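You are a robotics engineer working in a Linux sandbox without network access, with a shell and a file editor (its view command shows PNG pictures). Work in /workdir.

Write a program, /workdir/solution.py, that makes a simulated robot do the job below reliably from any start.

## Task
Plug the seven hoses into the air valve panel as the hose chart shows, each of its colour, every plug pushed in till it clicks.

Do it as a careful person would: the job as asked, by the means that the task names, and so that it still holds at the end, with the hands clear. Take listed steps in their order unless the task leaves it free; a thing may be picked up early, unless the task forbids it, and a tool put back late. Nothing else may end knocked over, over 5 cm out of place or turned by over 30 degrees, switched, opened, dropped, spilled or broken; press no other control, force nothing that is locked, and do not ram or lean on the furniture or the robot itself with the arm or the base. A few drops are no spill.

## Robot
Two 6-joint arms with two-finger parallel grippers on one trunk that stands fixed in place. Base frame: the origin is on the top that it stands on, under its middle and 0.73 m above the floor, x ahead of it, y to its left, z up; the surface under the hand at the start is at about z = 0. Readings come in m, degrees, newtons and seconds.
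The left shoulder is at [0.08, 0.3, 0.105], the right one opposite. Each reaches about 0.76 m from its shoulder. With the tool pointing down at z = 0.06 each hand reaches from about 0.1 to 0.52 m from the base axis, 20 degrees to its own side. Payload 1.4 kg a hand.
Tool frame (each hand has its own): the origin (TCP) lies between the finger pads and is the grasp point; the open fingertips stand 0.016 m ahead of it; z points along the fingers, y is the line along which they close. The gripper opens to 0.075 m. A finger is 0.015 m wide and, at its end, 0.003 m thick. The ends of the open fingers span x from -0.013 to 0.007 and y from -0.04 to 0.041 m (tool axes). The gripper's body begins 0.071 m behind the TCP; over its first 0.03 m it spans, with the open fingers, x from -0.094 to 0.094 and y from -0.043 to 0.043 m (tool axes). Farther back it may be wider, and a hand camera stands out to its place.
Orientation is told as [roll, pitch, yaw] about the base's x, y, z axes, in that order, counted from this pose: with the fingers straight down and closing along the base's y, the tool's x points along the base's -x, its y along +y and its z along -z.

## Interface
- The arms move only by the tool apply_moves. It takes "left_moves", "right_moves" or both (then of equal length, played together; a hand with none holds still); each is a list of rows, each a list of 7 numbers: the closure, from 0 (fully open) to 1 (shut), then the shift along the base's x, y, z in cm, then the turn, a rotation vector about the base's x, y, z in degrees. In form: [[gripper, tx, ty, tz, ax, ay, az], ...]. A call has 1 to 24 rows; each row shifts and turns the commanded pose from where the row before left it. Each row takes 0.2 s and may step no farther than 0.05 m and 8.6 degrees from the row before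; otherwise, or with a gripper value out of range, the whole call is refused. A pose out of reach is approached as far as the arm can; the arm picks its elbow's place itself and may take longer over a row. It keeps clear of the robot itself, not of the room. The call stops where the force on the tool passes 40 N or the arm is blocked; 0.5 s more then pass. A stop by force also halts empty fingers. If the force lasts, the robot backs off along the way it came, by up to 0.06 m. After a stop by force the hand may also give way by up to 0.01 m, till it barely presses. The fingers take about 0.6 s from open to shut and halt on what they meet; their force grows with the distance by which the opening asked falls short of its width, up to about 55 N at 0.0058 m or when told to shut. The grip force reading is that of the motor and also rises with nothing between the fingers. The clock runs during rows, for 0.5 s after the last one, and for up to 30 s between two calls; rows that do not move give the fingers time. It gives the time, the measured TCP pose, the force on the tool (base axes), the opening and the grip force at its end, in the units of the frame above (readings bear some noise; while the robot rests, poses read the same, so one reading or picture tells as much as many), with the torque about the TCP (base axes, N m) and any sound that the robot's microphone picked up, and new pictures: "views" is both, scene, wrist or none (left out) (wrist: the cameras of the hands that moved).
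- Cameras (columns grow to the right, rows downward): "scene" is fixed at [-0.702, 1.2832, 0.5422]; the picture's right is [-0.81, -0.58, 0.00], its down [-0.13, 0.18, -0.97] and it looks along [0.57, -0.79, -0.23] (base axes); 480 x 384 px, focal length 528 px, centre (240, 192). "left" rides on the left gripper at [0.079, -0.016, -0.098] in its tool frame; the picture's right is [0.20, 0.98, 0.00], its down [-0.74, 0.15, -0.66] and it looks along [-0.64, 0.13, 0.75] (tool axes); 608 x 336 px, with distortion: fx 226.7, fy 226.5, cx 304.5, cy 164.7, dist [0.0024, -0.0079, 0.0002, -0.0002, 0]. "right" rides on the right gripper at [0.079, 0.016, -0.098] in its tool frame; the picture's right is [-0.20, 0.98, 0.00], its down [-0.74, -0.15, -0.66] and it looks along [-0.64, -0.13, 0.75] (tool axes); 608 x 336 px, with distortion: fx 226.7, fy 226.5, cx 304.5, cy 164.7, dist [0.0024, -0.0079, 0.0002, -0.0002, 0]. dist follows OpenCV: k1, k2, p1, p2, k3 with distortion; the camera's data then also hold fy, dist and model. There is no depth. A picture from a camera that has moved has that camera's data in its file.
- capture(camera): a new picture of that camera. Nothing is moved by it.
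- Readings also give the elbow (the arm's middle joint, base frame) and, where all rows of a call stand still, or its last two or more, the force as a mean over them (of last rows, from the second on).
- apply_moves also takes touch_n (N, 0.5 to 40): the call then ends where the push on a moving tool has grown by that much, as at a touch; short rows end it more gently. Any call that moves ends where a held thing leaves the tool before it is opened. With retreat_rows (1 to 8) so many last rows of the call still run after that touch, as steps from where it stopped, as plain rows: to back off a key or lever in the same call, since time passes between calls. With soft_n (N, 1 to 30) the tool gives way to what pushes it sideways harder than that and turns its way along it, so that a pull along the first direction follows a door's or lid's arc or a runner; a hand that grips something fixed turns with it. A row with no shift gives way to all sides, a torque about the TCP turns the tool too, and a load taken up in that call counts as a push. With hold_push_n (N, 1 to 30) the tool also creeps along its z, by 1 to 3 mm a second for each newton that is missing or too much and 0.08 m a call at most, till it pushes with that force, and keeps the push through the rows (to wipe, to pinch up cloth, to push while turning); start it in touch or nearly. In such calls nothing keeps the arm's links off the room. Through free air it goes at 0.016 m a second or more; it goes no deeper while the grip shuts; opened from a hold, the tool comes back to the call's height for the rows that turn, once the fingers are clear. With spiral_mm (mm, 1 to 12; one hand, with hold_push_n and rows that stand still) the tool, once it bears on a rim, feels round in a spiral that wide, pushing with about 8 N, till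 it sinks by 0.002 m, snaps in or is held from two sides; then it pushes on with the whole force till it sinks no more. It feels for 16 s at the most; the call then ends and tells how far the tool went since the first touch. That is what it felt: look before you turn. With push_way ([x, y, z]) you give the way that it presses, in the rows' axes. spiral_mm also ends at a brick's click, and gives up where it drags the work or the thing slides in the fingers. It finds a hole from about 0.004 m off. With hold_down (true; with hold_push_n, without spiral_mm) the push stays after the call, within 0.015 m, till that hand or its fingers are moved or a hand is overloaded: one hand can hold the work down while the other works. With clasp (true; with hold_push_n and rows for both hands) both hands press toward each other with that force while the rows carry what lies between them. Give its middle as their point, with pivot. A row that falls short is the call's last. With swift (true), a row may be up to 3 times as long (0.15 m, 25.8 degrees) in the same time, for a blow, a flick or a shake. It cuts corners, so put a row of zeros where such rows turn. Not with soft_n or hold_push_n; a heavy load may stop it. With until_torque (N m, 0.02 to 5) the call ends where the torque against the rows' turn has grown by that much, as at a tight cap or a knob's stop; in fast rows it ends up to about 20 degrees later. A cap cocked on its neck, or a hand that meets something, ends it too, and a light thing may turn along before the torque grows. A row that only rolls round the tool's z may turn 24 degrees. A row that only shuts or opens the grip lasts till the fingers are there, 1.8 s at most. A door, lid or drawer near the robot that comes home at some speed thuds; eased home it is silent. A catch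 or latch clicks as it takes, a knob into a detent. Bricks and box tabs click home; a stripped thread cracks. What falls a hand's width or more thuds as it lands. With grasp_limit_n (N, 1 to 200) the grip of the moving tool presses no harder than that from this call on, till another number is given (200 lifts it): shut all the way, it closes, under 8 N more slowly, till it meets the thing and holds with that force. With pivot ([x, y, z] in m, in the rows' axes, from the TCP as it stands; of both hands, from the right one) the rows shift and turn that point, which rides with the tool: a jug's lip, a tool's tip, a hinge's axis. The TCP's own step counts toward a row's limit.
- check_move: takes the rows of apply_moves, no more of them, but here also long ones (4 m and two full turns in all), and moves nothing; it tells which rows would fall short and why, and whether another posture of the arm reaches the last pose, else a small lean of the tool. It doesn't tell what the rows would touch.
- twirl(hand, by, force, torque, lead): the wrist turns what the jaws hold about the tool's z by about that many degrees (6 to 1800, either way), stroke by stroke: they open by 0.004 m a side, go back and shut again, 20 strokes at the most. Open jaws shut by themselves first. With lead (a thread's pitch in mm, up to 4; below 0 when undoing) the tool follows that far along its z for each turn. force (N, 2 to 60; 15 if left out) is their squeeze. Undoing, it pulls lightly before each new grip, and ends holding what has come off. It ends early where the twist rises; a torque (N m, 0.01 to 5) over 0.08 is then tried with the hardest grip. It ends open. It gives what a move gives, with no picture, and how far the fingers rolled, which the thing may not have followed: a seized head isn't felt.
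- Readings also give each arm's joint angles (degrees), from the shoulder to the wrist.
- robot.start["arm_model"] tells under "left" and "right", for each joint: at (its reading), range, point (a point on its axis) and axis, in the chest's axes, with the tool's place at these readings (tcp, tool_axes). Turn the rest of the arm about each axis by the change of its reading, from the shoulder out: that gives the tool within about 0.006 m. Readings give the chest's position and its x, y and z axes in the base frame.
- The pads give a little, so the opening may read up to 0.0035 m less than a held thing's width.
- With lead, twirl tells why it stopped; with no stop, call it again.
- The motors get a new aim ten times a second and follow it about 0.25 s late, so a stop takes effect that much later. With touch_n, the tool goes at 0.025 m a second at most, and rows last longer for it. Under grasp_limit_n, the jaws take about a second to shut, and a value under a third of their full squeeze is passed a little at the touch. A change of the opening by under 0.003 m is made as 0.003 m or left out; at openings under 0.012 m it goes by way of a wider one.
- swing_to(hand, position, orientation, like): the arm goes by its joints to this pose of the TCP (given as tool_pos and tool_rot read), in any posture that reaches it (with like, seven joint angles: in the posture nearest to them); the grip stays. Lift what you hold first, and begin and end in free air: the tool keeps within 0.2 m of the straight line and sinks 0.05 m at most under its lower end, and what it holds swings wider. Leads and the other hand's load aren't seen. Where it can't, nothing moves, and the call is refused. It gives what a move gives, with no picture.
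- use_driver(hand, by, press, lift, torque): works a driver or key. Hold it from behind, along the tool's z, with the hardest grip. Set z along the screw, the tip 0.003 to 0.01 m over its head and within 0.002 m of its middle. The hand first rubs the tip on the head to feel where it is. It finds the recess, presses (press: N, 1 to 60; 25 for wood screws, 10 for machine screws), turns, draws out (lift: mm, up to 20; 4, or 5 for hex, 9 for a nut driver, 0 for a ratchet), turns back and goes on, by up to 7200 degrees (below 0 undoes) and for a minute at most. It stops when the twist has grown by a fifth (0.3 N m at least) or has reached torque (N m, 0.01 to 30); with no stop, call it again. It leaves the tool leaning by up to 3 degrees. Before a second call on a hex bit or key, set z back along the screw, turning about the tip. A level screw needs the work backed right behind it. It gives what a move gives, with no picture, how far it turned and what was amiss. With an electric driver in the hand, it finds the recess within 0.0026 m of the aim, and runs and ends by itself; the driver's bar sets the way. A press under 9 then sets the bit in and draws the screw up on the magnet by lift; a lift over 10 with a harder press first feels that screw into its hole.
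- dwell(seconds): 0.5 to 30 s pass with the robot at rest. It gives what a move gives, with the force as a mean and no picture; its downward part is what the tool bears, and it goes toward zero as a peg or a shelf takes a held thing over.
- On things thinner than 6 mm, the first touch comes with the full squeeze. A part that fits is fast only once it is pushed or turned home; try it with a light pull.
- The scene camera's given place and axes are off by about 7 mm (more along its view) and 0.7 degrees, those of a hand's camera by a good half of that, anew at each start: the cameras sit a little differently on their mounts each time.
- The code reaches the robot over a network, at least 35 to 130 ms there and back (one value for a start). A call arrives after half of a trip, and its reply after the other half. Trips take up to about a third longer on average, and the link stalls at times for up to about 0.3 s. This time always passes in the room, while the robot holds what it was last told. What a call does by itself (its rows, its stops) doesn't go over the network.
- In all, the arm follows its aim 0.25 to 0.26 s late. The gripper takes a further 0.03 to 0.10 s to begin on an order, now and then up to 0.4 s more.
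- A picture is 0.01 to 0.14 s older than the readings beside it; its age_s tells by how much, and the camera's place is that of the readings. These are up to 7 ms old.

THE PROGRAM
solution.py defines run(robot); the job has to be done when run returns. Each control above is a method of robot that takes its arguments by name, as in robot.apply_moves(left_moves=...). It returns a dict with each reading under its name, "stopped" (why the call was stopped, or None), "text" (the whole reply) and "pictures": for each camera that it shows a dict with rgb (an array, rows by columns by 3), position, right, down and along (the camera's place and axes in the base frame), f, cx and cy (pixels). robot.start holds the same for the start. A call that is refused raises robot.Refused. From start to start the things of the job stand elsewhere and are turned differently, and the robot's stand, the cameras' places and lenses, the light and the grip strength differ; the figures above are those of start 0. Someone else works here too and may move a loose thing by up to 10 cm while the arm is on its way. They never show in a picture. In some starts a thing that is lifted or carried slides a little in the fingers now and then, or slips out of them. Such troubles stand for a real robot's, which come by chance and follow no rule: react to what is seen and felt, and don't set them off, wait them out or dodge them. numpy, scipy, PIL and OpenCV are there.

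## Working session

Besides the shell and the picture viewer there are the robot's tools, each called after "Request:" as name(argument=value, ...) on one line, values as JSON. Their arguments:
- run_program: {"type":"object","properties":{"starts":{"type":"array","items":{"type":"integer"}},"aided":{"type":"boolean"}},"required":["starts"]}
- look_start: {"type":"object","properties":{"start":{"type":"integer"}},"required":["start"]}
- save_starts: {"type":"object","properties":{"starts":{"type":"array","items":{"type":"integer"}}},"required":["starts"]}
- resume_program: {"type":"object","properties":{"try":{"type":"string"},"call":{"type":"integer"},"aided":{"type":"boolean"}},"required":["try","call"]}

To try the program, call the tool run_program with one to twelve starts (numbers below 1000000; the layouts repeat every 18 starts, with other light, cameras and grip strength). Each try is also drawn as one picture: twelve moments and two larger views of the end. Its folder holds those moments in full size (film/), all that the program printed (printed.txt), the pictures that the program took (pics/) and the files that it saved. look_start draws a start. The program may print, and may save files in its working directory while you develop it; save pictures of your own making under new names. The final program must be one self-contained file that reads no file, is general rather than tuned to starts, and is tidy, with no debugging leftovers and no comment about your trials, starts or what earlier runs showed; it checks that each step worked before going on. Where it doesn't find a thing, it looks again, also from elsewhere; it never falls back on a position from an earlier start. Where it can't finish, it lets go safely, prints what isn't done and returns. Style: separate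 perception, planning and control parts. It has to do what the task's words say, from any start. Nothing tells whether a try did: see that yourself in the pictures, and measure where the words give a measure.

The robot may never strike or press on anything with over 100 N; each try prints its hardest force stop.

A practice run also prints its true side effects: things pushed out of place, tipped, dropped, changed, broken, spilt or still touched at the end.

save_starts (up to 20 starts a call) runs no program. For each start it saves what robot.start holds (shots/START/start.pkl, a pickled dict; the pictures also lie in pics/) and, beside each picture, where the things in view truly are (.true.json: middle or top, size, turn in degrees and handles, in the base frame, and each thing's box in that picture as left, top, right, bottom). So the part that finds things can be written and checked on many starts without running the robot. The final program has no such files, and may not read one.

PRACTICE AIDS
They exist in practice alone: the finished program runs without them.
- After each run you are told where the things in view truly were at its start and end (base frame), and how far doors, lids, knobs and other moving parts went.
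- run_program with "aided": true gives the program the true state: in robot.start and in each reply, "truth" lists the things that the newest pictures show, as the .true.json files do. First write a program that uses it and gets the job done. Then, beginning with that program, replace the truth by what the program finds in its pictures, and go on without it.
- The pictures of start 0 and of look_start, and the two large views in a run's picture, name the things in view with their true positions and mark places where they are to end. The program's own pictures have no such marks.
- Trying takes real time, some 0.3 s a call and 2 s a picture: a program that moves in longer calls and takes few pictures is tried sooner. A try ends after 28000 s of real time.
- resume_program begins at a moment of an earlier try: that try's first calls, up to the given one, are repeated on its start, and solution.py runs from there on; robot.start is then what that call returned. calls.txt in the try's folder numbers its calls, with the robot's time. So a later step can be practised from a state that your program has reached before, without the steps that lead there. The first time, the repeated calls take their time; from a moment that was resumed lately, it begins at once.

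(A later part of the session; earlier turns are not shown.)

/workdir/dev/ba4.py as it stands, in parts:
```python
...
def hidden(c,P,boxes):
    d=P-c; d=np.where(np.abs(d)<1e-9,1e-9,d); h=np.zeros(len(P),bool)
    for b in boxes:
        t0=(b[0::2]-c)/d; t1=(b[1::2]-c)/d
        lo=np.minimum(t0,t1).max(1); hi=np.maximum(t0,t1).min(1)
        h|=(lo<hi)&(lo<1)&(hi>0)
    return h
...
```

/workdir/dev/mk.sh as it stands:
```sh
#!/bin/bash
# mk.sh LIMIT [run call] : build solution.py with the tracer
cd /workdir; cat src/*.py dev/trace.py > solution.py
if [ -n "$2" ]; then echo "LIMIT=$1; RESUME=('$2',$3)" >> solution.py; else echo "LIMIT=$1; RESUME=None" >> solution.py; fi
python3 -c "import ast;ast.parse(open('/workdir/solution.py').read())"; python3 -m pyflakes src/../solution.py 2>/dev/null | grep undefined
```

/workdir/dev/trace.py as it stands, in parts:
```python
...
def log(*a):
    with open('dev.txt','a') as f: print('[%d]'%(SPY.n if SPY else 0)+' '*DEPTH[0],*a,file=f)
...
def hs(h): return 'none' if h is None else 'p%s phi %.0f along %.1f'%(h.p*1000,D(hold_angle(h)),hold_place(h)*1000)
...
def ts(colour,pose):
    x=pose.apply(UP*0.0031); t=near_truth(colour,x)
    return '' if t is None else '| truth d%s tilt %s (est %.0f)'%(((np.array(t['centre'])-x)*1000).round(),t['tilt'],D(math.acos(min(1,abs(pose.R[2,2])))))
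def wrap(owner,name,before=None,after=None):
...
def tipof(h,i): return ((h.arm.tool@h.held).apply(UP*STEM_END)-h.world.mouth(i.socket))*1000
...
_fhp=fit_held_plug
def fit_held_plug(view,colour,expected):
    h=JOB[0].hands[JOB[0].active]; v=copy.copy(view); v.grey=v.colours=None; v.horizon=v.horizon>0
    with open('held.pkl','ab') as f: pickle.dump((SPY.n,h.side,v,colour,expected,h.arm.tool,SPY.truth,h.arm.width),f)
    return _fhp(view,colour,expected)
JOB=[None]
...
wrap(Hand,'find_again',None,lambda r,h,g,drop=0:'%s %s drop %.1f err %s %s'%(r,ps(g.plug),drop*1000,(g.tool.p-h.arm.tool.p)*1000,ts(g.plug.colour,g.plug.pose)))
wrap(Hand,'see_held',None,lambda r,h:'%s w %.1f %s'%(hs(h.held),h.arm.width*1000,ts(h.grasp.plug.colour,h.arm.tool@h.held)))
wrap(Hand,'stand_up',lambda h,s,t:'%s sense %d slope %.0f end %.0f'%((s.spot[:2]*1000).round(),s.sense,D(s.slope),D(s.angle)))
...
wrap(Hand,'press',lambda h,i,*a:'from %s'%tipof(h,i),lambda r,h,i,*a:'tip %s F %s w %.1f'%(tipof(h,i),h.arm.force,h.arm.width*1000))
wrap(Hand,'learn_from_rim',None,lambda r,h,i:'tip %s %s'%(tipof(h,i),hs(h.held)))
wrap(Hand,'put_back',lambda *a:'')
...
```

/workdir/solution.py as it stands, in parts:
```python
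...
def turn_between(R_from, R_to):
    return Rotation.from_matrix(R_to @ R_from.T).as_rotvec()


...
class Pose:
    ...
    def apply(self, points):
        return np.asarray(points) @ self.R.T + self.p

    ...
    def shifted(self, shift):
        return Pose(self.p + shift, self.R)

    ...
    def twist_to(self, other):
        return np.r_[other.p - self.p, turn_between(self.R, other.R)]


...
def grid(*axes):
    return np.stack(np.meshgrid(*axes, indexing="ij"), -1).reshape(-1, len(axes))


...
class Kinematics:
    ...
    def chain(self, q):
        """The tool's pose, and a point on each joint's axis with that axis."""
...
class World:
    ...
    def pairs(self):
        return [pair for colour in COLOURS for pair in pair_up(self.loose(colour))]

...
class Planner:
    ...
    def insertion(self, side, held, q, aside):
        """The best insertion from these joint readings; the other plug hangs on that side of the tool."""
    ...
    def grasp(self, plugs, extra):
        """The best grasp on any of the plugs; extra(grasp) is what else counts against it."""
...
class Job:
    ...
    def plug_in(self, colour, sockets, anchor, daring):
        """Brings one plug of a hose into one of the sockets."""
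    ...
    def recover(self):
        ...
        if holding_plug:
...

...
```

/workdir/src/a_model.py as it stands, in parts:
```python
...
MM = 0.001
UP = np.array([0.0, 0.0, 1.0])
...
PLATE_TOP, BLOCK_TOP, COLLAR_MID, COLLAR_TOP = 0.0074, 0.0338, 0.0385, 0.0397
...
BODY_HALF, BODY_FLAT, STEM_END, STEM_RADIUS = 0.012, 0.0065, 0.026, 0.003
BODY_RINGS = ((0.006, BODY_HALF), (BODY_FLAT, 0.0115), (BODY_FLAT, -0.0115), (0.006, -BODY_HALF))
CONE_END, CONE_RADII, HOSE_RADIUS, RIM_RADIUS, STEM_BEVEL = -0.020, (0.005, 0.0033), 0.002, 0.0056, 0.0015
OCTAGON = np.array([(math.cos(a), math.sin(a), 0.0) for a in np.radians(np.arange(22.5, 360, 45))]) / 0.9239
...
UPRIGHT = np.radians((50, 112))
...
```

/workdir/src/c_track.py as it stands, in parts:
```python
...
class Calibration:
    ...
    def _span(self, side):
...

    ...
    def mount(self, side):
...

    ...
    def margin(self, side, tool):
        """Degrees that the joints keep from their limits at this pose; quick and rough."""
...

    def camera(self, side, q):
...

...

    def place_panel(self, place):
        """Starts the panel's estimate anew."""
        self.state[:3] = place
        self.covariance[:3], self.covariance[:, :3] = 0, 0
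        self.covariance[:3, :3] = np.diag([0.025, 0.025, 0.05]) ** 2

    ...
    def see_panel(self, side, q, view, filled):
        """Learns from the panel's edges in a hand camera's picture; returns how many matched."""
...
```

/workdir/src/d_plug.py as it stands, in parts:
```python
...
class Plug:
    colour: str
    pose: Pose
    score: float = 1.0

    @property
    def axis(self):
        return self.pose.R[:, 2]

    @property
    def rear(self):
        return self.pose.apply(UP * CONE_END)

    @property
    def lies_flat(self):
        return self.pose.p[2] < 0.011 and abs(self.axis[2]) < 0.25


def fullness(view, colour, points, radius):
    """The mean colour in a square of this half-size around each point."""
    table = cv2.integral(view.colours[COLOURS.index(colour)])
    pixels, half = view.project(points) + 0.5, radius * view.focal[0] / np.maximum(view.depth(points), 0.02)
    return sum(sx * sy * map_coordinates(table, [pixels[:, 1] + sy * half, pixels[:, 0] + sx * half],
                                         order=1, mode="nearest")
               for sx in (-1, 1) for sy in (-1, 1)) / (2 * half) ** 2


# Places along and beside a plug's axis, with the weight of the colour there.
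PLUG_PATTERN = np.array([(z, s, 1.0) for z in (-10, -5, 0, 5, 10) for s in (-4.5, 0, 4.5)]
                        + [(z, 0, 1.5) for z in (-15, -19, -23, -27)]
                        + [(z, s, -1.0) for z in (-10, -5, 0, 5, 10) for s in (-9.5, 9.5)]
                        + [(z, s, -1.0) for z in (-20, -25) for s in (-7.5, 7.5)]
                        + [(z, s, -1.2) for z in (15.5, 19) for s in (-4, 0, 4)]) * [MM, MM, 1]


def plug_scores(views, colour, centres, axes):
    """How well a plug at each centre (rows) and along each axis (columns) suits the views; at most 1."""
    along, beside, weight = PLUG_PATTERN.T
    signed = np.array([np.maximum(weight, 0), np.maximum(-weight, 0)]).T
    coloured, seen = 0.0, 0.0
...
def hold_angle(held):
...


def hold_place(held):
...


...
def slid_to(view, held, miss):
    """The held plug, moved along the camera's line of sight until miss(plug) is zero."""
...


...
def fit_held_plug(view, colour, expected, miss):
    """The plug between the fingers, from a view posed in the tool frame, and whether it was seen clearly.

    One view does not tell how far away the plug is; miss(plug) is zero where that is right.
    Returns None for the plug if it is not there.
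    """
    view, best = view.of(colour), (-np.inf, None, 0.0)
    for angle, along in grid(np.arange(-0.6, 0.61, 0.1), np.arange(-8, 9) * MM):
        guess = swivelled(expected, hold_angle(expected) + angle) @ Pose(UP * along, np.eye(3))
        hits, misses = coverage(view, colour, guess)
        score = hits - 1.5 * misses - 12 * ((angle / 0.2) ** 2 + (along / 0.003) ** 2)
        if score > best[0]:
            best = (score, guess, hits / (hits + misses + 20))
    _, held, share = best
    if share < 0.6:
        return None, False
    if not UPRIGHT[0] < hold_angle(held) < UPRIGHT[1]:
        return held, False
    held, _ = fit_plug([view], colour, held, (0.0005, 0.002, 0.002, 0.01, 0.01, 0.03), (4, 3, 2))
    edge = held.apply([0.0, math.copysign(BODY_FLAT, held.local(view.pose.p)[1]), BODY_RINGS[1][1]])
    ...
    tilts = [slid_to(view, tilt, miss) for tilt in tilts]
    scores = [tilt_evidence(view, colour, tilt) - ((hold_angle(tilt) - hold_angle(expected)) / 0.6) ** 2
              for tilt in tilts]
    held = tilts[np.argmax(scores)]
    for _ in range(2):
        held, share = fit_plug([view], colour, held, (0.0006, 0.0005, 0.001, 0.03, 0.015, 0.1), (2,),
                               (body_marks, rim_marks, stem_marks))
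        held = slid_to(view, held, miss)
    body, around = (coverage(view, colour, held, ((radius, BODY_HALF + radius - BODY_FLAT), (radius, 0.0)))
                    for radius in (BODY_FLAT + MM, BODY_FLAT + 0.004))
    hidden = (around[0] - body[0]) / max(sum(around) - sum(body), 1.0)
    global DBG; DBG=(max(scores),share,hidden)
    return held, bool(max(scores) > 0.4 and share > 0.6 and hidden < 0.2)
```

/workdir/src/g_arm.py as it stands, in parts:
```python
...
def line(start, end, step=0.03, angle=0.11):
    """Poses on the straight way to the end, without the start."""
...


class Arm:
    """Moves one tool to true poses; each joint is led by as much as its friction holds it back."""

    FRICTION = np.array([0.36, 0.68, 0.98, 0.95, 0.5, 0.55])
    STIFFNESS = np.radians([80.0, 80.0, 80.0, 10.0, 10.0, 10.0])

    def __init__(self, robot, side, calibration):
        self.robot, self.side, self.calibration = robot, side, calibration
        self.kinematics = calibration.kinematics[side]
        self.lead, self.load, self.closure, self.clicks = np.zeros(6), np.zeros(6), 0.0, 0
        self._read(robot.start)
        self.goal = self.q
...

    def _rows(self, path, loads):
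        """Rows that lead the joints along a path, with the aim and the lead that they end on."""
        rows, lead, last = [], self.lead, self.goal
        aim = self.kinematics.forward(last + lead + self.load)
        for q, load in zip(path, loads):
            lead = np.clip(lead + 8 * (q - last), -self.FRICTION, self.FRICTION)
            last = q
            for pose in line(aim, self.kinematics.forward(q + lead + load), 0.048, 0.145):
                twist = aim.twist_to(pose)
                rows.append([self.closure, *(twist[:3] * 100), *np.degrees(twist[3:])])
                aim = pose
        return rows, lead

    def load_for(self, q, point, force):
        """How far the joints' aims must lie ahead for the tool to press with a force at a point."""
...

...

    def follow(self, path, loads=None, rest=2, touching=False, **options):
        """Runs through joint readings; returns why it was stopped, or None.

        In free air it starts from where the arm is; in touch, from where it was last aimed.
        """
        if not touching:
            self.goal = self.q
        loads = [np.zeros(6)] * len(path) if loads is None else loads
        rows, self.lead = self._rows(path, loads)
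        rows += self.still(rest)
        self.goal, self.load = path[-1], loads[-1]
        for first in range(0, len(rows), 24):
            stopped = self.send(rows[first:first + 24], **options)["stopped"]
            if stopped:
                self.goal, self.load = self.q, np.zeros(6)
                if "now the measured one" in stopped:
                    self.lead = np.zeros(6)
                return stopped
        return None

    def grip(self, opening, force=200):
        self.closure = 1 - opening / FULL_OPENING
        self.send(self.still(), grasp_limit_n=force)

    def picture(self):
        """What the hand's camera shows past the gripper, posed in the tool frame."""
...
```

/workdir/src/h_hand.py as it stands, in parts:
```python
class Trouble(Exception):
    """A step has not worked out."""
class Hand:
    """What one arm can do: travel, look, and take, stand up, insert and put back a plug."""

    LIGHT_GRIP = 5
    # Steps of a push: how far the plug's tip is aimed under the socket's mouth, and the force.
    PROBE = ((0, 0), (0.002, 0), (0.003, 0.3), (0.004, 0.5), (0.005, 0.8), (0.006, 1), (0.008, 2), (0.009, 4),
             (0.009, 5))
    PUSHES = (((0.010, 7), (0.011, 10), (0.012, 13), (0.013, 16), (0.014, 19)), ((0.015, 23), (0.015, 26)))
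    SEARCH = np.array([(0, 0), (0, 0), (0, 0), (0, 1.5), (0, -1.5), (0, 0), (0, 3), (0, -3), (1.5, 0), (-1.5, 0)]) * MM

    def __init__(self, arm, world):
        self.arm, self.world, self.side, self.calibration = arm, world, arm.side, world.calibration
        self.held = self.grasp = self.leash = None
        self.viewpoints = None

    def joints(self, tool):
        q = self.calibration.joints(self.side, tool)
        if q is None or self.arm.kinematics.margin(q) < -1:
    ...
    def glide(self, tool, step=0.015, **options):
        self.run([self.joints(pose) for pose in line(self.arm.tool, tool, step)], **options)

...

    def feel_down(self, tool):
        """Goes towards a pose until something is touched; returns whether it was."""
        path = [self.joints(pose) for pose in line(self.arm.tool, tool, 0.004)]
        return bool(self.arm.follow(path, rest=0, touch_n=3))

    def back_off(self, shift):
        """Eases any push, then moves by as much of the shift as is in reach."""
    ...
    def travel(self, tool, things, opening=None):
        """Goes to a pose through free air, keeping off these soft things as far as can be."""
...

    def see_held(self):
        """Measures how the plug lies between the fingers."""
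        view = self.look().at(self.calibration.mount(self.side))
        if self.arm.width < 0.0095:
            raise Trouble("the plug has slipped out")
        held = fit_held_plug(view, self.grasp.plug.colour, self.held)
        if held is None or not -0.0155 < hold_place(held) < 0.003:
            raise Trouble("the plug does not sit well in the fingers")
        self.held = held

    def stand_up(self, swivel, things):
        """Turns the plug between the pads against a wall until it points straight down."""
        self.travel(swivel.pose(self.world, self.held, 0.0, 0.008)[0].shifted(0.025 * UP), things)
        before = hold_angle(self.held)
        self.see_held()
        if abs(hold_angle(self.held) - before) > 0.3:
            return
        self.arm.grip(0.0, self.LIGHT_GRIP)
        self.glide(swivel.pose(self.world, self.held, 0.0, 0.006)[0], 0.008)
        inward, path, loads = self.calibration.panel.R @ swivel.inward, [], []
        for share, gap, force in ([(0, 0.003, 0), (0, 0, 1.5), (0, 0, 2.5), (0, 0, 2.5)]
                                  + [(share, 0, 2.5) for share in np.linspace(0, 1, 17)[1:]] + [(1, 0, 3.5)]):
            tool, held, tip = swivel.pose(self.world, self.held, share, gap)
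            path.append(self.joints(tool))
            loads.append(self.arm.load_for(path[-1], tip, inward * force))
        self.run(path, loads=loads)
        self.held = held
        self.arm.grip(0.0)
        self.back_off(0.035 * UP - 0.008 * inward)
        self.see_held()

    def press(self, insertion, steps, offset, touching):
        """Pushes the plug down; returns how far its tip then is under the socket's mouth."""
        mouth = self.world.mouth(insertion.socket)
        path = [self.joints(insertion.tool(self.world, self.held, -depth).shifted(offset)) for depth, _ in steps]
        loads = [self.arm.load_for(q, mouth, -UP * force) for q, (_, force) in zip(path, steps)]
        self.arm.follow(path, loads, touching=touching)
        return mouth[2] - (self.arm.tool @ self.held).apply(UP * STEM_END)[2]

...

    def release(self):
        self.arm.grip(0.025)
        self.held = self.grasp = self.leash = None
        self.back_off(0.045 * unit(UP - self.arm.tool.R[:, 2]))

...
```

```bash
cd /workdir; python3 - <<'E'
def sub(p,*pairs):
    s=open(p).read()
    for a,b in zip(pairs[::2],pairs[1::2]):
        assert s.count(a)==1,(p,a,s.count(a)); s=s.replace(a,b)
    open(p,'w').write(s)
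def between(p,a,b,new):
    s=open(p).read(); i=s.index(a); j=s.index(b,i) if b else len(s); open(p,'w').write(s[:i]+new+s[j:])
open('dev/ed.py','w').write('''def sub(p,*pairs):
    s=open(p).read()
    for a,b in zip(pairs[::2],pairs[1::2]):
        assert s.count(a)==1,(p,a,s.count(a)); s=s.replace(a,b)
    open(p,'w').write(s)
def between(p,a,b,new):
    s=open(p).read(); i=s.index(a); j=s.index(b,i) if b else len(s); open(p,'w').write(s[:i]+new+s[j:])
A,B,C,Dd,E_,F,G,H,I=['/workdir/src/'+n+'.py' for n in 'a_model b_geometry c_track d_plug e_world f_plan g_arm h_hand i_job'.split()]
''')
sub('src/a_model.py','0.002, 0.0056, 0.0015','0.002, 0.0054, 0.0015')
between('src/d_plug.py','    body, around = (',None,'    return held, bool(max(scores) > 0.5 and share > 0.62)\n')
sub('src/d_plug.py','''        score = hits - 1.5 * misses - 12 * ((angle / 0.2) ** 2 + (along / 0.003) ** 2)
''','''        score = hits - 1.5 * misses - 25 * (abs(angle) > 0.05) - 100 * abs(angle) - 8 * (along / 0.003) ** 2
''')
sub('src/c_track.py','''    def place_panel(self, place):''','''    def strained(self, side):
        """A copy that allows for this arm being bent by a push."""
        other = copy.copy(self)
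        other.state, other.covariance = self.state.copy(), self.covariance.copy()
        slack = self._span(side).start + np.arange(self.SLACK.start, self.SLACK.stop)
        other.covariance[slack, slack] += 0.008 ** 2
        return other

    def place_panel(self, place):''')
sub('src/g_arm.py','[0.36, 0.68, 0.98, 0.95, 0.5, 0.55]','[0.39, 0.88, 0.92, 0.72, 0.53, 0.54]',
'''    def _rows(self, path, loads):''','''    def _rows(self, path, loads, eagerness):''',
'lead + 8 * (q - last)','lead + eagerness * (q - last)',
'rest=2, touching=False, **options):','rest=2, touching=False, eagerness=8, **options):',
'self._rows(path, loads)','self._rows(path, loads, eagerness)',
'''    def grip(self''','''    def nudge(self, point, twist):
        """Shifts a point of the tool and turns it a little, with as few joints reversing as can be."""
        _, at, axes = self.kinematics.chain(self.q)
        weights = np.array([1, 1, 0.5, 0.02, 0.02, 0.005])
        effect = math.pi / 180 * weights[:, None] * np.vstack([np.cross(axes, point - at).T, axes.T])
        doubt, options = (effect ** 2).sum(0), []
        for used in grid(*[(0, 1)] * 6):
            step = np.linalg.solve((effect * used).T @ (effect * used) + np.diag(0.06 * doubt),
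                                   (effect * used).T @ (weights * twist))
            turning = np.abs(np.sign(step) - self.lead / self.FRICTION) * used
            options.append((((effect @ step - weights * twist) ** 2).sum()
                            + doubt @ (0.06 * step ** 2 + 0.014 * turning ** 2 + 0.001 * used), step * used))
        self.follow([self.q + min(options, key=lambda option: option[0])[1]], rest=1, eagerness=1e4)

    def grip(self''')
H='src/h_hand.py'
between(H,'    # Steps of a push','    def __init__','''    # Steps of a push: how far the plug's tip is aimed under the socket's mouth, and the force.
    PROBE = ((0, 0), (0.0015, 0), (0.003, 0), (0.005, 0.3), (0.007, 1))
    PUSHES = (((0.008, 4), (0.009, 8), (0.011, 12), (0.012, 16), (0.014, 20)), ((0.015, 24), (0.015, 27)))
    SEARCH = np.array([(0, 0), (0, 0), (0, 1.3), (0, -1.3), (0, 0), (1.3, 0), (-1.3, 0), (0, 2.6), (0, -2.6)]) * MM

''')
sub(H,'''        self.held = self.grasp = self.leash = None
        self.viewpoints = None
''','''        self.held = self.grasp = self.leash = self.viewpoints = None
''','''    def feel_down(self, tool):''','''    def feel_down(self, tool, step=0.004):''','line(self.arm.tool, tool, 0.004)','line(self.arm.tool, tool, step)')
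between(H,'    def see_held(self)','    def stand_up','''    @property
    def tip(self):
        return (self.arm.tool @ self.held).apply(UP * STEM_END)

    def measure_held(self, view, miss):
        """Measures how the plug lies between the fingers; keeps what was known where it is hidden."""
        if self.arm.width < 0.0095:
            raise Trouble("the plug has slipped out")
        view = view.at(self.calibration.mount(self.side))
        held, clear = fit_held_plug(view, self.grasp.plug.colour, self.held, miss)
        if held is None or (clear and not -0.0155 < hold_place(held) < 0.003):
            raise Trouble("the plug does not sit well in the fingers")
        upright = UPRIGHT[0] < hold_angle(held) < UPRIGHT[1]
        self.held = held if clear or not upright else slid_to(view, self.held, miss)

    def see_held(self):
        self.measure_held(self.look(), off_pads)

    def see_held_again(self):
        """The same for a plug whose distance from the camera is already known."""
        eye, before = self.calibration.mount(self.side).p, self.held

        def distance(held):
            return np.linalg.norm(held.apply(UP * BODY_HALF) - eye)

        self.measure_held(self.look(), lambda held: distance(held) - distance(before))

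    def see_pressed(self):
        """A view, and the tool's pose by that view, while a push bends the arm."""
        view, calibration = self.arm.picture(), self.calibration.strained(self.side)
        calibration.see_panel(self.side, self.arm.q, view, tuple(self.world.seated))
        return view, calibration.tool(self.side, self.arm.q)

''')
between(H,'    def press(self','    def release','''    def hover(self, insertion, offset, heights, tolerance):
        """Lowers the plug's tip in small steps until it stands still over a point near the socket's mouth."""
        for step, height in enumerate(heights + heights[-1:] * 4):
            error = self.world.mouth(insertion.socket) + offset + UP * height - self.tip
            if step >= len(heights) and np.linalg.norm(error[:2]) < tolerance:
                return
            self.arm.nudge(self.tip, np.r_[error, turn_between(self.arm.tool.R, insertion.tool(self.world, self.held).R)])

    def gauge(self, insertion):
        """Rests the plug's tip on the socket's collar, which tells how far it is from the camera."""
        self.hover(insertion, 0.005 * insertion.closing, (0.004,), 0.0015)
        if self.feel_down(self.arm.tool.shifted(-(self.tip[2] - COLLAR_TOP + 0.011) * UP), 0.002):
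            view, tool = self.see_pressed()
            self.measure_held(view, lambda held: (tool @ held).apply(UP * STEM_END)[2] - COLLAR_TOP)

    def press(self, insertion, steps, touching):
        """Pushes the plug straight down; returns how far its tip then seems to be under the socket's mouth."""
        mouth, start = self.world.mouth(insertion.socket), self.arm.goal if touching else self.arm.q
        tool = self.calibration.tool(self.side, start)
        height = (tool @ self.held).apply(UP * STEM_END)[2] - mouth[2]
        path = [self.joints(tool.shifted(-(height + depth) * UP)) for depth, _ in steps]
        loads = [self.arm.load_for(q, mouth, -UP * force) for q, (_, force) in zip(path, steps)]
        self.arm.follow(path, loads, rest=1, touching=touching)
        return mouth[2] - self.tip[2]

    def find_mouth(self, insertion):
        """Feels for the socket until the stem sinks in."""
        for aside, ahead in self.SEARCH:
            offset = aside * insertion.closing + ahead * np.cross(insertion.closing, UP)
            self.back_off((self.world.mouth(insertion.socket) + offset - self.tip) * (1, 1, 0) + 0.005 * UP)
            self.hover(insertion, offset, (0.003,), 0.0015)
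            self.see_held_again()
            self.hover(insertion, offset, (0.0015,), 0.0005)
            if self.press(insertion, self.PROBE, False) > 0.003:
                return
        raise Trouble(f"the mouth of socket {insertion.socket} was not found")

    def insert(self, insertion, things):
        """Pushes the plug into the socket till it clicks; returns False if it has to be planned anew."""
        self.travel(insertion.tool(self.world, self.held, 0.014).shifted(0.005 * insertion.closing), things)
        self.see_held()
        if min(self.calibration.margin(self.side, insertion.tool(self.world, self.held, height))
               for height in (0.006, -0.014)) < 1:
            return False
        clicks = self.arm.clicks
        self.gauge(insertion)
        self.find_mouth(insertion)
        for steps in self.PUSHES:
            if self.arm.clicks == clicks:
                self.press(insertion, steps, True)
        self.arm.follow([self.joints(self.calibration.tool(self.side, self.arm.goal).shifted(MM * UP))], touching=True)
        if self.arm.clicks == clicks:
            self.back_off(0.03 * UP)
            raise Trouble(f"the plug did not click in socket {insertion.socket}")
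        self.release()
        return True

''')
T='dev/trace.py'
sub(T,'def fit_held_plug(view,colour,expected):','def fit_held_plug(view,colour,expected,miss):','    return _fhp(view,colour,expected)','''    r=_fhp(view,colour,expected,miss)
    if not r[1] and abs(hold_angle(expected)-1.45)<0.5: log('UNCLEAR',hs(r[0]))
    return r''',
"wrap(Hand,'see_held',None,lambda r,h:'%s w %.1f %s'","wrap(Hand,'measure_held',None,lambda r,h,*a:'%s w %.1f %s'",
"wrap(Hand,'learn_from_rim',None,lambda r,h,i:'tip %s %s'%(tipof(h,i),hs(h.held)))","""wrap(Hand,'hover',None,lambda r,h,i,o,*a:'tip %s off %s'%(tipof(h,i),o[:2]*1000))
wrap(Hand,'gauge',None,lambda r,h,i:'tip %s F %s'%(tipof(h,i),h.arm.force))
wrap(Arm,'nudge',lambda a,p,t:t[:3]*1000)
def _sp(r,h):
    d=h.arm.tool.twist_to(r[1]); x=h.held.apply(UP*STEM_END)
    with open('flex.pkl','ab') as f: pickle.dump((h.side,h.arm.q,h.arm.tool,r[1],x,h.arm.force,h.arm.goal,h.arm.load,h.arm.lead),f)
    return 'flex %s rot %s F %s'%((r[1].apply(x)-h.tip)*1000,np.degrees(d[3:]),h.arm.force)
wrap(Hand,'see_pressed',None,_sp)
_look=Hand.look
def look(h):
    x=np.array([0,0,0.045]); a=h.arm.tool.apply(x); v=_look(h); d=(h.arm.tool.apply(x)-a)*1000
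    if h.held is not None: log('look moved',d)
    return v
Hand.look=look""")
E
cat > dev/e_lean.py <<'E'
CHART=(("blue",1,4),("yellow",7,8),("blue",3,6),("yellow",5,10),("blue",2,9))
_pr=Hand.press
def pr(h,i,steps,t):
    r=_pr(h,i,steps,t); v,T=h.see_pressed(); P=T@h.held
    log('TRUE tip',(P.apply(UP*STEM_END)-h.world.mouth(i.socket))*1000,'tilt',np.degrees(P.R[:2,2]),ts(h.grasp.plug.colour,P)); return r
Hand.press=pr
Job.connect=lambda j,c,s:(setattr(j,'lost_at',None),_one(j,c,s))
def _one(j,c,s):
    try: j.plug_in(c,list(s),None,0.0)
    except Trouble as e: j.recover()
E
dev/mk.sh 3; cat dev/e_lean.py >> solution.py
```

```text
(no output)
```

Request:
run_program(starts=[2,0,10,16], aided=true)

```text
start 2: the program ran to its end; ended at 167 s after 116 calls; force stops 1, the hardest at 40 N; side effects: none; picture: runs/025_start2/film.png
truly, at the start (base frame, m): blue air hose middle [0.168, 0.238, 0.003]; blue hose plug middle [0.15, 0.158, 0.006], turned 160.0 degrees; blue hose plug middle [0.195, 0.161, 0.006], turned 164.0 degrees; blue air hose middle [0.213, -0.31, 0.003]; blue hose plug middle [0.209, -0.228, 0.006], turned 150.0 degrees; blue hose plug middle [0.253, -0.239, 0.006], turned 138.0 degrees; blue air hose middle [0.33, -0.332, 0.003]; blue hose plug middle [0.309, -0.253, 0.006], turned 162.0 degrees; blue hose plug middle [0.354, -0.254, 0.006], turned 150.0 degrees; yellow air hose middle [0.277, 0.346, 0.003]; yellow hose plug middle [0.281, 0.24, 0.006], turned 162.0 degrees; yellow hose plug middle [0.324, 0.251, 0.006], turned 170.0 degrees; yellow air hose middle [0.393, -0.353, 0.003]; yellow hose plug middle [0.399, -0.247, 0.006], turned 136.0 degrees; yellow hose plug middle [0.442, -0.259, 0.006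], turned 138.0 degrees; red air hose middle [0.456, 0.354, 0.003]
truly, at the end (base frame, m): blue air hose middle [0.263, 0.101, 0.113]; blue hose plug middle [0.272, 0.108, 0.03], turned -126.0 degrees; blue hose plug middle [0.283, 0.062, 0.049], turned -118.0 degrees; blue air hose middle [0.31, -0.076, 0.117]; blue hose plug middle [0.283, -0.022, 0.049], turned -67.0 degrees; blue hose plug middle [0.327, -0.146, 0.042], turned -139.0 degrees; yellow air hose middle [0.277, 0.346, 0.003]; yellow hose plug middle [0.281, 0.24, 0.006], turned 162.0 degrees; yellow hose plug middle [0.324, 0.251, 0.006], turned 170.0 degrees; yellow air hose middle [0.332, -0.161, 0.031]; yellow hose plug middle [0.375, -0.115, 0.049], turned -164.0 degrees; yellow hose plug middle [0.447, -0.209, 0.006], turned 77.0 degrees; red air hose middle [0.456, 0.354, 0.003]; red hose plug middle [0.422, 0.269, 0.006], turned 147.0 degrees; red hose plug middle [0.466, 0.263, 0.006], turned 151.0 degrees; red air hose middle [0.566, 0.288, 0.003]

start 0: the program ran to its end; ended at 198 s after 139 calls; force stops 0; side effects: ap blue hose1 is still touched; picture: runs/025_start0/film.png
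truly, at the start (base frame, m): blue air hose middle [0.094, 0.084, 0.003]; blue hose plug middle [0.195, -0.242, 0.006], turned 134.0 degrees; blue air hose middle [0.329, -0.396, 0.003]; blue hose plug middle [0.317, -0.315, 0.006], turned 156.0 degrees; blue hose plug middle [0.362, -0.321, 0.006], turned 143.0 degrees; yellow air hose middle [0.369, 0.246, 0.003]; yellow hose plug middle [0.312, 0.156, 0.006], turned 0.0 degrees; yellow hose plug middle [0.355, 0.14, 0.006], turned 131.0 degrees; yellow air hose middle [0.431, -0.45, 0.003]; yellow hose plug middle [0.429, -0.344, 0.006], turned 141.0 degrees; yellow hose plug middle [0.473, -0.352, 0.006], turned 143.0 degrees; red air hose middle [0.417, 0.275, 0.017]; red hose plug middle [0.391, 0.189, 0.008], turned -17.0 degrees; red hose plug middle [0.447, 0.19, 0.007], turned 15.0 degrees; red air hose middle [0.489, 0.297, 0.003]; red hose plug middle [0.496, 0.206, 0.006], turned 174.0 degrees
truly, at the end (base frame, m): blue air hose middle [0.094, 0.084, 0.003]; blue hose plug middle [0.114, 0.005, 0.006], turned -173.0 degrees; blue hose plug middle [0.153, 0.027, 0.006], turned -169.0 degrees; blue air hose middle [0.261, -0.159, 0.113]; blue hose plug middle [0.244, -0.175, 0.023], turned -44.0 degrees; blue hose plug middle [0.283, -0.122, 0.049], turned -70.0 degrees; blue air hose middle [0.246, -0.077, 0.092]; blue hose plug middle [0.206, -0.042, 0.015], turned -3.0 degrees; blue hose plug middle [0.283, -0.038, 0.049], turned -54.0 degrees; yellow air hose middle [0.369, 0.246, 0.003]; yellow hose plug middle [0.312, 0.156, 0.006], turned 0.0 degrees; yellow hose plug middle [0.355, 0.14, 0.006], turned 131.0 degrees; yellow air hose middle [0.396, -0.305, 0.044]; yellow hose plug middle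 [0.375, -0.215, 0.049], turned -76.0 degrees; red air hose middle [0.417, 0.275, 0.017]; red hose plug middle [0.391, 0.189, 0.008], turned -17.0 degrees

start 10: the program ran to its end; ended at 206 s after 154 calls; force stops 0; side effects: ap blue hose1 is still touched; picture: runs/025_start10/film.png
truly, at the start (base frame, m): blue hose plug middle [0.14, -0.136, 0.006], turned -174.0 degrees; blue hose plug middle [0.18, -0.114, 0.006], turned -170.0 degrees; blue air hose middle [0.241, -0.576, 0.003]; blue hose plug middle [0.18, -0.521, 0.006], turned 160.0 degrees; blue hose plug middle [0.218, -0.497, 0.006], turned 163.0 degrees; blue air hose middle [0.271, -0.606, 0.005]; blue hose plug middle [0.266, -0.524, 0.007], turned 172.0 degrees; blue hose plug middle [0.309, -0.534, 0.007], turned 167.0 degrees; yellow air hose middle [0.32, 0.073, 0.003]; yellow hose plug middle [0.3, -0.032, 0.006], turned 150.0 degrees; yellow hose plug middle [0.345, -0.031, 0.006], turned 158.0 degrees; yellow air hose middle [0.375, -0.612, 0.003]; yellow hose plug middle [0.344, -0.51, 0.006], turned 157.0 degrees; yellow hose plug middle [0.389, -0.506, 0.006], turned 159.0 degrees; red air hose middle [0.441, 0.079, 0.003]; red hose plug middle [0.439, -0.013, 0.006], turned 143.0 degrees
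truly, at the end (base frame, m): blue air hose middle [0.101, -0.067, 0.004]; blue hose plug middle [0.175, -0.103, 0.006], turned 13.0 degrees; blue hose plug middle [0.15, -0.129, 0.009], turned -37.0 degrees; blue air hose middle [0.246, -0.338, 0.11]; blue hose plug middle [0.24, -0.322, 0.023], turned -86.0 degrees; blue hose plug middle [0.283, -0.322, 0.049], turned -95.0 degrees; blue air hose middle [0.28, -0.609, 0.003]; blue hose plug middle [0.275, -0.529, 0.006], turned 135.0 degrees; blue hose plug middle [0.31, -0.534, 0.006], turned 144.0 degrees; yellow air hose middle [0.32, 0.073, 0.003]; yellow hose plug middle [0.3, -0.032, 0.006], turned 150.0 degrees; yellow hose plug middle [0.345, -0.031, 0.006], turned 158.0 degrees; yellow air hose middle [0.437, -0.455, 0.064]; yellow hose plug middle [0.336, -0.463, 0.008], turned 74.0 degrees; yellow hose plug middle [0.375, -0.416, 0.049], turned -9.0 degrees; red air hose middle [0.441, 0.079, 0.003]

start 16: the program ran to its end; ended at 292 s after 229 calls; force stops 0; side effects: none; picture: runs/025_start16/film.png
truly, at the start (base frame, m): blue air hose middle [0.06, 0.544, 0.003]; blue hose plug middle [0.078, 0.464, 0.006], turned -174.0 degrees; blue hose plug middle [0.117, 0.486, 0.006], turned -171.0 degrees; blue air hose middle [0.228, -0.032, 0.004]; blue hose plug middle [0.161, 0.015, 0.007], turned 39.0 degrees; blue hose plug middle [0.196, 0.043, 0.007], turned 39.0 degrees; blue air hose middle [0.242, -0.03, 0.006]; blue hose plug middle [0.263, 0.05, 0.007], turned -130.0 degrees; blue hose plug middle [0.299, 0.027, 0.007], turned 136.0 degrees; yellow air hose middle [0.294, 0.656, 0.003]; yellow hose plug middle [0.278, 0.55, 0.006], turned 152.0 degrees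; yellow hose plug middle [0.323, 0.553, 0.006], turned 160.0 degrees; yellow air hose middle [0.371, -0.1, 0.003]; yellow hose plug middle [0.34, 0.002, 0.006], turned 157.0 degrees; yellow hose plug middle [0.385, 0.006, 0.006], turned 159.0 degrees; red air hose middle [0.402, 0.631, 0.003]
truly, at the end (base frame, m): blue air hose middle [0.067, 0.544, 0.004]; blue hose plug middle [0.103, 0.471, 0.006], turned -153.0 degrees; blue hose plug middle [0.119, 0.488, 0.008], turned -9.0 degrees; blue air hose middle [0.269, 0.075, 0.007]; blue hose plug middle [0.203, 0.029, 0.007], turned 108.0 degrees; blue hose plug middle [0.185, 0.074, 0.007], turned 96.0 degrees; blue air hose middle [0.206, 0.02, 0.008]; blue hose plug middle [0.231, 0.067, 0.007], turned -90.0 degrees; blue hose plug middle [0.277, 0.073, 0.007], turned -127.0 degrees; yellow air hose middle [0.294, 0.656, 0.003]; yellow air hose middle [0.386, -0.079, 0.006]; yellow hose plug middle [0.335, 0.007, 0.009], turned -29.0 degrees; yellow hose plug middle [0.416, 0.034, 0.006], turned 7.0 degrees; red air hose middle [0.51, 0.604, 0.003]; red hose plug middle [0.472, 0.521, 0.006], turned 145.0 degrees; red hose plug middle [0.516, 0.513, 0.006], turned 148.0 degrees
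```

```bash
cd /workdir; cut -c1-150 runs/025_start2/dev.txt | grep -v "travel\|STOP stopped in row [0-9]* (.*asked"
```

```text
[6] find_panel -> 2 views [368.7  19.8  -1.9] (19.9s)
[8] survey -> [3, 4, 4] dot True (10.2s)
[8] plug_in ==== ('blue', [1, 4], None, 0.0) sim 17 real 31 pics 3
[8]  take left blue [195. 163.   7.] ax[  0.6 -10.    0. ] sc 1.00 | p[-10.3   0.   12.4] phi 170 along -11.0 | tool [194. 175.  17.] h -87 lean 10
[10]   find_again -> True blue [197. 162.   6.] ax[  0.6 -10.    0. ] sc 1.00 drop 0.0 err [ -0.1   0.7 -48.3] | truth d[-2.  3. -0.] tilt 90 (est 90)
[13]   find_again -> True blue [197. 162.   6.] ax[  0.5 -10.    0.1] sc 1.00 drop 0.2 err [ 1.1 -2.1 -0.1] | truth d[-2.  2. -0.] tilt 90 (est 90) 
[15]  take -> p[-12.5   0.   12.5] phi 171 along -13.2 w 11.8 (24.2s)
[15]  stand_up [-97. 162.] sense 1 slope 25 end 80
[17]   look moved [ 0.1 -0.9 -0. ]
[17]   measure_held -> p[-10.5   0.   12.2] phi 171 along -11.2 w 11.8 | truth d[-1. -2. -2.] tilt 65 (est 65) 
[23]   look moved [-0.2 -0.3 -0. ]
[23]   measure_held -> p[ 3.4  0.3 18.5] phi 71 along -8.5 w 11.8 | truth d[-2.  0.  0.] tilt 8 (est 8) 
[23]  insert 1 [286.  65.  70.] h -110 lean 19
[25]   look moved [-0.3  2.4  0. ]
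[25]   measure_held -> p[ 3.4  0.4 18.7] phi 71 along -8.7 w 11.8 | truth d[-3. -1. -1.] tilt 1 (est 1) 
[25]     nudge [  0.2  -3.  -10.5]
[26]    hover -> tip [4.5 0.1 4.4] off [ 4.8 -1.3] (3.5s)
[28]    see_pressed -> flex [-0.8  0.1 -0.4] rot [ 0.1  0.  -0.1] F [0.2 0.5 0. ] (1.5s)
[28]    measure_held -> p[ 3.5  0.3 18.8] phi 72 along -8.9 w 11.8 | truth d[-3. -1. -1.] tilt 1 (est 1) 
[28]   gauge -> tip [ 5.2 -0.7  0.4] F [0.2 0.5 0. ] (10.6s)
[29]    nudge [ 1.1 -1.2 -8.7]
[30]    nudge [ 0.9 -2.1  1.6]
[31]   hover -> tip [-0.2  0.2  2.1] off [ 0. -0.] (6.8s)
[32]   look moved [-0.6  0.6 -0.6]
[32]   measure_held -> p[ 3.3  0.4 18.8] phi 72 along -8.7 w 11.8 | truth d[-3. -1. -0.] tilt 2 (est 2) 
[32]    nudge [ 1.1 -0.8 -0.1]
[33]   hover -> tip [-0.3 -0.1  1.9] off [ 0. -0.] (3.8s)
[33]   press from [-0.3 -0.1  1.9]
[34]   press -> tip [ 3.5 -3.3 -0.4] F [0.5 0.6 8.2] w 11.8 (6.8s)
[35]   see_pressed -> flex [-0.2  0.2  0.6] rot [-0. -0. -0.] F [0.5 0.6 8.2] (1.6s)
[35]   TRUE tip [ 3.2 -3.1  0.1] tilt [-0.3  0.2] | truth d[-3. -1. -1.] tilt 1 (est 0)
[36]    nudge [-2.9  1.2 -3.9]
[37]   hover -> tip [0.3 0.1 5. ] off [ 0. -0.] (3.8s)
[38]   look moved [-0.  -0.   0.5]
[38]   measure_held -> p[ 3.3  0.4 18.9] phi 71 along -8.9 w 11.8 | truth d[-3. -0. -1.] tilt 1 (est 1) 
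[38]    nudge [-0.6 -0.4 -3.8]
[39]    nudge [-0.2 -0.9  1. ]
[40]   hover -> tip [-0.2  0.3 -0.6] off [ 0. -0.] (7.3s)
[40]   press from [-0.2  0.3 -0.6]
[41]   press -> tip [ 0.4  0.  -3.3] F [ 1.6 -0.5  5.2] w 11.8 (6.4s)
[42]   see_pressed -> flex [-0.3  0.6  0. ] rot [0.1 0.  0. ] F [ 1.6 -0.5  5.2] (1.6s)
[42]   TRUE tip [ 0.1  0.6 -3.3] tilt [-0.   1.7] | truth d[-3. -1. -0.] tilt 2 (est 2)
[42]   press from [ 0.4  0.  -3.3]
[43]    STOP stopped in row 6 (left hand): the force on the tool passed its limit at 40 N (the readings are from after the 
[43]    > heard: snap
[43]    > stops so far: 1, the hardest at 40 N
[43]   press -> tip [  0.5   0.6 -13. ] F [ 0.2 -0.1  3.3] w 11.8 (7.6s)
[44]   see_pressed -> flex [-0.5  0.4  0.3] rot [ 0.1  0.1 -0. ] F [ 0.2 -0.1  3.3] (2.1s)
[44]   TRUE tip [ -0.1   1.  -12.7] tilt [-0.   1.9] | truth d[-3. -1. -1.] tilt 1 (est 2)
[45]   > stops so far: 1, the hardest at 40 N
[46]   > stops so far: 1, the hardest at 40 N
[47]   > stops so far: 1, the hardest at 40 N
[47]  insert -> True (100.4s)
[47] plug_in ==== ('yellow', [7, 8], None, 0.0) sim 68 real 212 pics 14
[48]    > stops so far: 1, the hardest at 40 N
[49]    > stops so far: 1, the hardest at 40 N
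[49]  take right yellow [ 402. -250.    7.] ax[2.6 9.7 0. ] sc 0.99 | p[-10.3   0.   12.4] phi 170 along -11.0 | tool [ 399. -261.   17.] h 75 lean 10
[50]     > stops so far: 1, the hardest at 40 N
[51]   find_again -> True yellow [ 401. -247.    7.] ax[2.6 9.7 0.1] sc 0.99 drop 0.0 err [ -2.5   0.4 -45.5] | truth d[-3. -3. -1.] tilt 90 (est 90) 
[52]     > stops so far: 1, the hardest at 40 N
[53]   > stops so far: 1, the hardest at 40 N
[54]   find_again -> True yellow [ 400. -247.    7.] ax[2.6 9.6 0.1] sc 0.99 drop 0.3 err [ 1.2 -0.5 -0.5] | truth d[-2. -3. -1.] tilt 90 (est 90) 
[55]   > stops so far: 1, the hardest at 40 N
[56]   > stops so far: 1, the hardest at 40 N
[56]  take -> p[-9.4 -0.  12.5] phi 170 along -10.1 w 11.8 (22.5s)
[56]  stand_up [  20. -162.] sense 1 slope 25 end 80
[57]     > stops so far: 1, the hardest at 40 N
[58]   look moved [ 0.7 -0.3 -0.8]
[58]   measure_held -> p[-8.4  0.  12.3] phi 170 along -9.1 w 11.8 | truth d[-1.  1. -1.] tilt 66 (est 65) 
[59]   > stops so far: 1, the hardest at 40 N
[60]     > stops so far: 1, the hardest at 40 N
[61]    > stops so far: 1, the hardest at 40 N
[62]   > stops so far: 1, the hardest at 40 N
[63]   > stops so far: 1, the hardest at 40 N
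[64]   look moved [-1.6  0.5  0.4]
[64]   measure_held -> p[ 1.3 -0.6 19.2] phi 85 along -8.8 w 11.7 | truth d[-2. -1.  2.] tilt 6 (est 5) 
[64]  insert 7 [ 376. -114.   71.] h 18 lean 5
[65]     > stops so far: 1, the hardest at 40 N
[66]   look moved [ 1.3 -1.4  0.3]
[66]   measure_held -> p[ 1.1 -0.3 19.1] phi 86 along -8.6 w 11.7 | truth d[-2. -1. -0.] tilt 2 (est 2) 
[66]     nudge [ -4.8   0.4 -12.5]
[67]      > stops so far: 1, the hardest at 40 N
[67]     nudge [-1.7  0.6 -0.3]
[68]      > stops so far: 1, the hardest at 40 N
[68]    hover -> tip [-0.   5.3  3.7] off [-1.3  4.8] (7.2s)
[69]    > stops so far: 1, the hardest at 40 N
[70]    see_pressed -> flex [ 0.9 -0.4 -0. ] rot [ 0.1 -0.1 -0. ] F [-1.7 -1.7  0.7] 
[70]    measure_held -> p[ 2.  -0.4 17.8] phi 86 along -7.4 w 11.7 | truth d[-0. -2. -1.] tilt 1 (est 1) 
[70]   gauge -> tip [-2.9  5.2  0. ] F [-1.7 -1.7  0.7] (14.9s)
[71]   > stops so far: 1, the hardest at 40 N
[71]    nudge [  0.7   0.7 -10.6]
[72]     > stops so far: 1, the hardest at 40 N
[72]    nudge [ 1.8  1.1 -1.8]
[73]     > stops so far: 1, the hardest at 40 N
[73]   hover -> tip [-0.5 -0.4  4.2] off [0. 0.] (6.2s)
[74]   look moved [-0.6  1.3  0.3]
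[74]   measure_held -> p[ 2.  -0.3 17.9] phi 86 along -7.4 w 11.7 | truth d[-2. -1. -1.] tilt 3 (est 3) 
[74]    nudge [ 1.  -1.3 -2.9]
[75]     > stops so far: 1, the hardest at 40 N
[75]    nudge [ 0.8 -1.  -0.5]
[76]     > stops so far: 1, the hardest at 40 N
[76]    nudge [-2.1 -0.7  0.4]
[77]     > stops so far: 1, the hardest at 40 N
[77]    nudge [-2.2 -0.8  0.4]
[78]     > stops so far: 1, the hardest at 40 N
[78]   hover -> tip [ 0.3 -0.   1.4] off [0. 0.] (10.7s)
[78]   press from [ 0.3 -0.   1.4]
[79]    > stops so far: 1, the hardest at 40 N
[79]   press -> tip [-0.7  0.3 -4.3] F [2.  1.1 7. ] w 11.7 (5.9s)
[80]   see_pressed -> flex [ 0.2 -0.1  0.3] rot [0.  0.1 0. ] F [2.  1.1 7. ] 
[80]   TRUE tip [-0.5  0.2 -4.1] tilt [-2.8 -1.8] | truth d[-2. -1. -0.] tilt 3 (est 3)
[80]   press from [-0.7  0.3 -4.3]
[81]    > heard: snap
[81]    > stops so far: 1, the hardest at 40 N
[81]   press -> tip [ -1.7  -0.1 -15.4] F [-1.6  0.1 24. ] w 11.7 (6.9s)
[82]   see_pressed -> flex [ 0.2 -0.3  2. ] rot [ 0.2 -0.1  0.1] F [-1.6  0.1 24. ] (1.6s)
[82]   TRUE tip [ -1.5  -0.4 -13.4] tilt [-2.8 -1.8] | truth d[-2. -1. -0.] tilt 2 (est 3)
[83]   > stops so far: 1, the hardest at 40 N
[84]   > stops so far: 1, the hardest at 40 N
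[85]   > stops so far: 1, the hardest at 40 N
[85]  insert -> True (81.5s)
[85] plug_in ==== ('blue', [3, 6], None, 0.0) sim 126 real 387 pics 23
[85]  take right blue [ 312. -256.    7.] ax[ 0.2 10.  -0.1] sc 1.00 | p[-10.3   0.   12.4] phi 170 along -11.0 | tool [ 312. -268.   17.] h 89 lean 1
[86]     > stops so far: 1, the hardest at 40 N
[87]   find_again -> True blue [ 311. -255.    7.] ax[ 0.1 10.  -0.1] sc 1.00 drop 0.0 err [ -2.2   1.6 -45.8] | truth d[-2. -1. -0.] tilt 90 (est 90)
[88]     > stops so far: 1, the hardest at 40 N
[89]   > stops so far: 1, the hardest at 40 N
[90]   find_again -> True blue [ 310. -255.    6.] ax[ 0.2 10.  -0.1] sc 1.00 drop 0.4 err [ 1.1 -0.2 -1.2] | truth d[-1. -2. -0.] tilt 90 (est 90) 
[91]   > stops so far: 1, the hardest at 40 N
[92]   > stops so far: 1, the hardest at 40 N
[92]  take -> p[-9.9 -0.  13.2] phi 170 along -10.7 w 11.8 (24.7s)
[92]  stand_up [ -74. -162.] sense 1 slope 25 end 80
[93]     > stops so far: 1, the hardest at 40 N
[94]   look moved [0. 0. 0.]
[94]   measure_held -> p[-7.9  0.  12.9] phi 170 along -8.7 w 11.8 | truth d[-1. -1. -3.] tilt 66 (est 66) 
[95]   > stops so far: 1, the hardest at 40 N
[96]     > stops so far: 1, the hardest at 40 N
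[97]    > stops so far: 1, the hardest at 40 N
[98]   > stops so far: 1, the hardest at 40 N
[99]   > stops so far: 1, the hardest at 40 N
[100]   look moved [-1.9 -1.4 -0.7]
[100]   measure_held -> p[ 2.5 -0.6 20.3] phi 79 along -10.0 w 11.7 | truth d[-2. -1.  0.] tilt 0 (est 1) 
[100]  insert 3 [284. -23.  72.] h 110 lean 11
[101]     > stops so far: 1, the hardest at 40 N
[102]   look moved [-0.9 -1.8 -1. ]
[102]   measure_held -> p[ 2.4 -0.5 20.4] phi 79 along -10.1 w 11.7 | truth d[-1. -1.  1.] tilt 1 (est 1) 
[102]     nudge [  0.2   1.4 -11.9]
[103]      > stops so far: 1, the hardest at 40 N
[103]    hover -> tip [-4.4 -1.9  2. ] off [-4.8 -1.3] (4.6s)
[104]    > stops so far: 1, the hardest at 40 N
[105]    see_pressed -> flex [ 0.1 -0.6 -0.7] rot [-0.2 -0.1 -0.2] F [-1.6 -2.5 -1.6] (1.9s)
[105]    measure_held -> p[ 3.2 -0.4 19.3] phi 79 along -9.2 w 11.7 | truth d[-1. -1. -1.] tilt 1 (est 1) 
[105]   gauge -> tip [-4.5 -3.1  0.7] F [-1.6 -2.5 -1.6] (12.7s)
[106]   > stops so far: 1, the hardest at 40 N
[106]    nudge [ -0.7   0.4 -10.9]
[107]     > stops so far: 1, the hardest at 40 N
[107]   hover -> tip [-0.2 -1.   4.2] off [-0.  0.] (5.5s)
[108]   look moved [-0.7  0.1 -0.5]
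[108]   measure_held -> p[ 3.1 -0.4 19.4] phi 79 along -9.2 w 11.7 | truth d[-1. -1. -1.] tilt 2 (est 3) 
[108]    nudge [ 0.7  1.1 -2.2]
[109]     > stops so far: 1, the hardest at 40 N
[109]   hover -> tip [-0.  -0.4  2.4] off [-0.  0.] (3.6s)
[109]   press from [-0.  -0.4  2.4]
[110]    > stops so far: 1, the hardest at 40 N
[110]   press -> tip [-0.1 -0.3 -4.6] F [0.5 1.  7.8] w 11.7 (7.3s)
[111]   see_pressed -> flex [-0.1 -0.3  0.3] rot [-0.2 -0.2 -0.1] F [0.5 1.  7.8] (1.7s)
[111]   TRUE tip [-0.1 -0.6 -4.3] tilt [-1.7 -2.4] | truth d[-1. -0. -0.] tilt 2 (est 3)
[111]   press from [-0.1 -0.3 -4.6]
[112]    > heard: snap
[112]    > stops so far: 1, the hardest at 40 N
[112]   press -> tip [ -2.5  -2.3 -15.9] F [-0.8 -0.8 24.3] w 11.7 (8.2s)
[113]   see_pressed -> flex [2.2 1.4 2.9] rot [ 0.3 -0.6 -0.2] F [-0.8 -0.8 24.3] (1.6s)
[113]   TRUE tip [ -0.3  -0.8 -13. ] tilt [-1.7 -2.5] | truth d[-1. -1. -1.] tilt 2 (est 3)
[114]   > stops so far: 1, the hardest at 40 N
[115]   > stops so far: 1, the hardest at 40 N
[116]   > stops so far: 1, the hardest at 40 N
[116]  insert -> True (74.3s)
[116] stopped by harness
[116] END sim 167 real 552 pics 32
```

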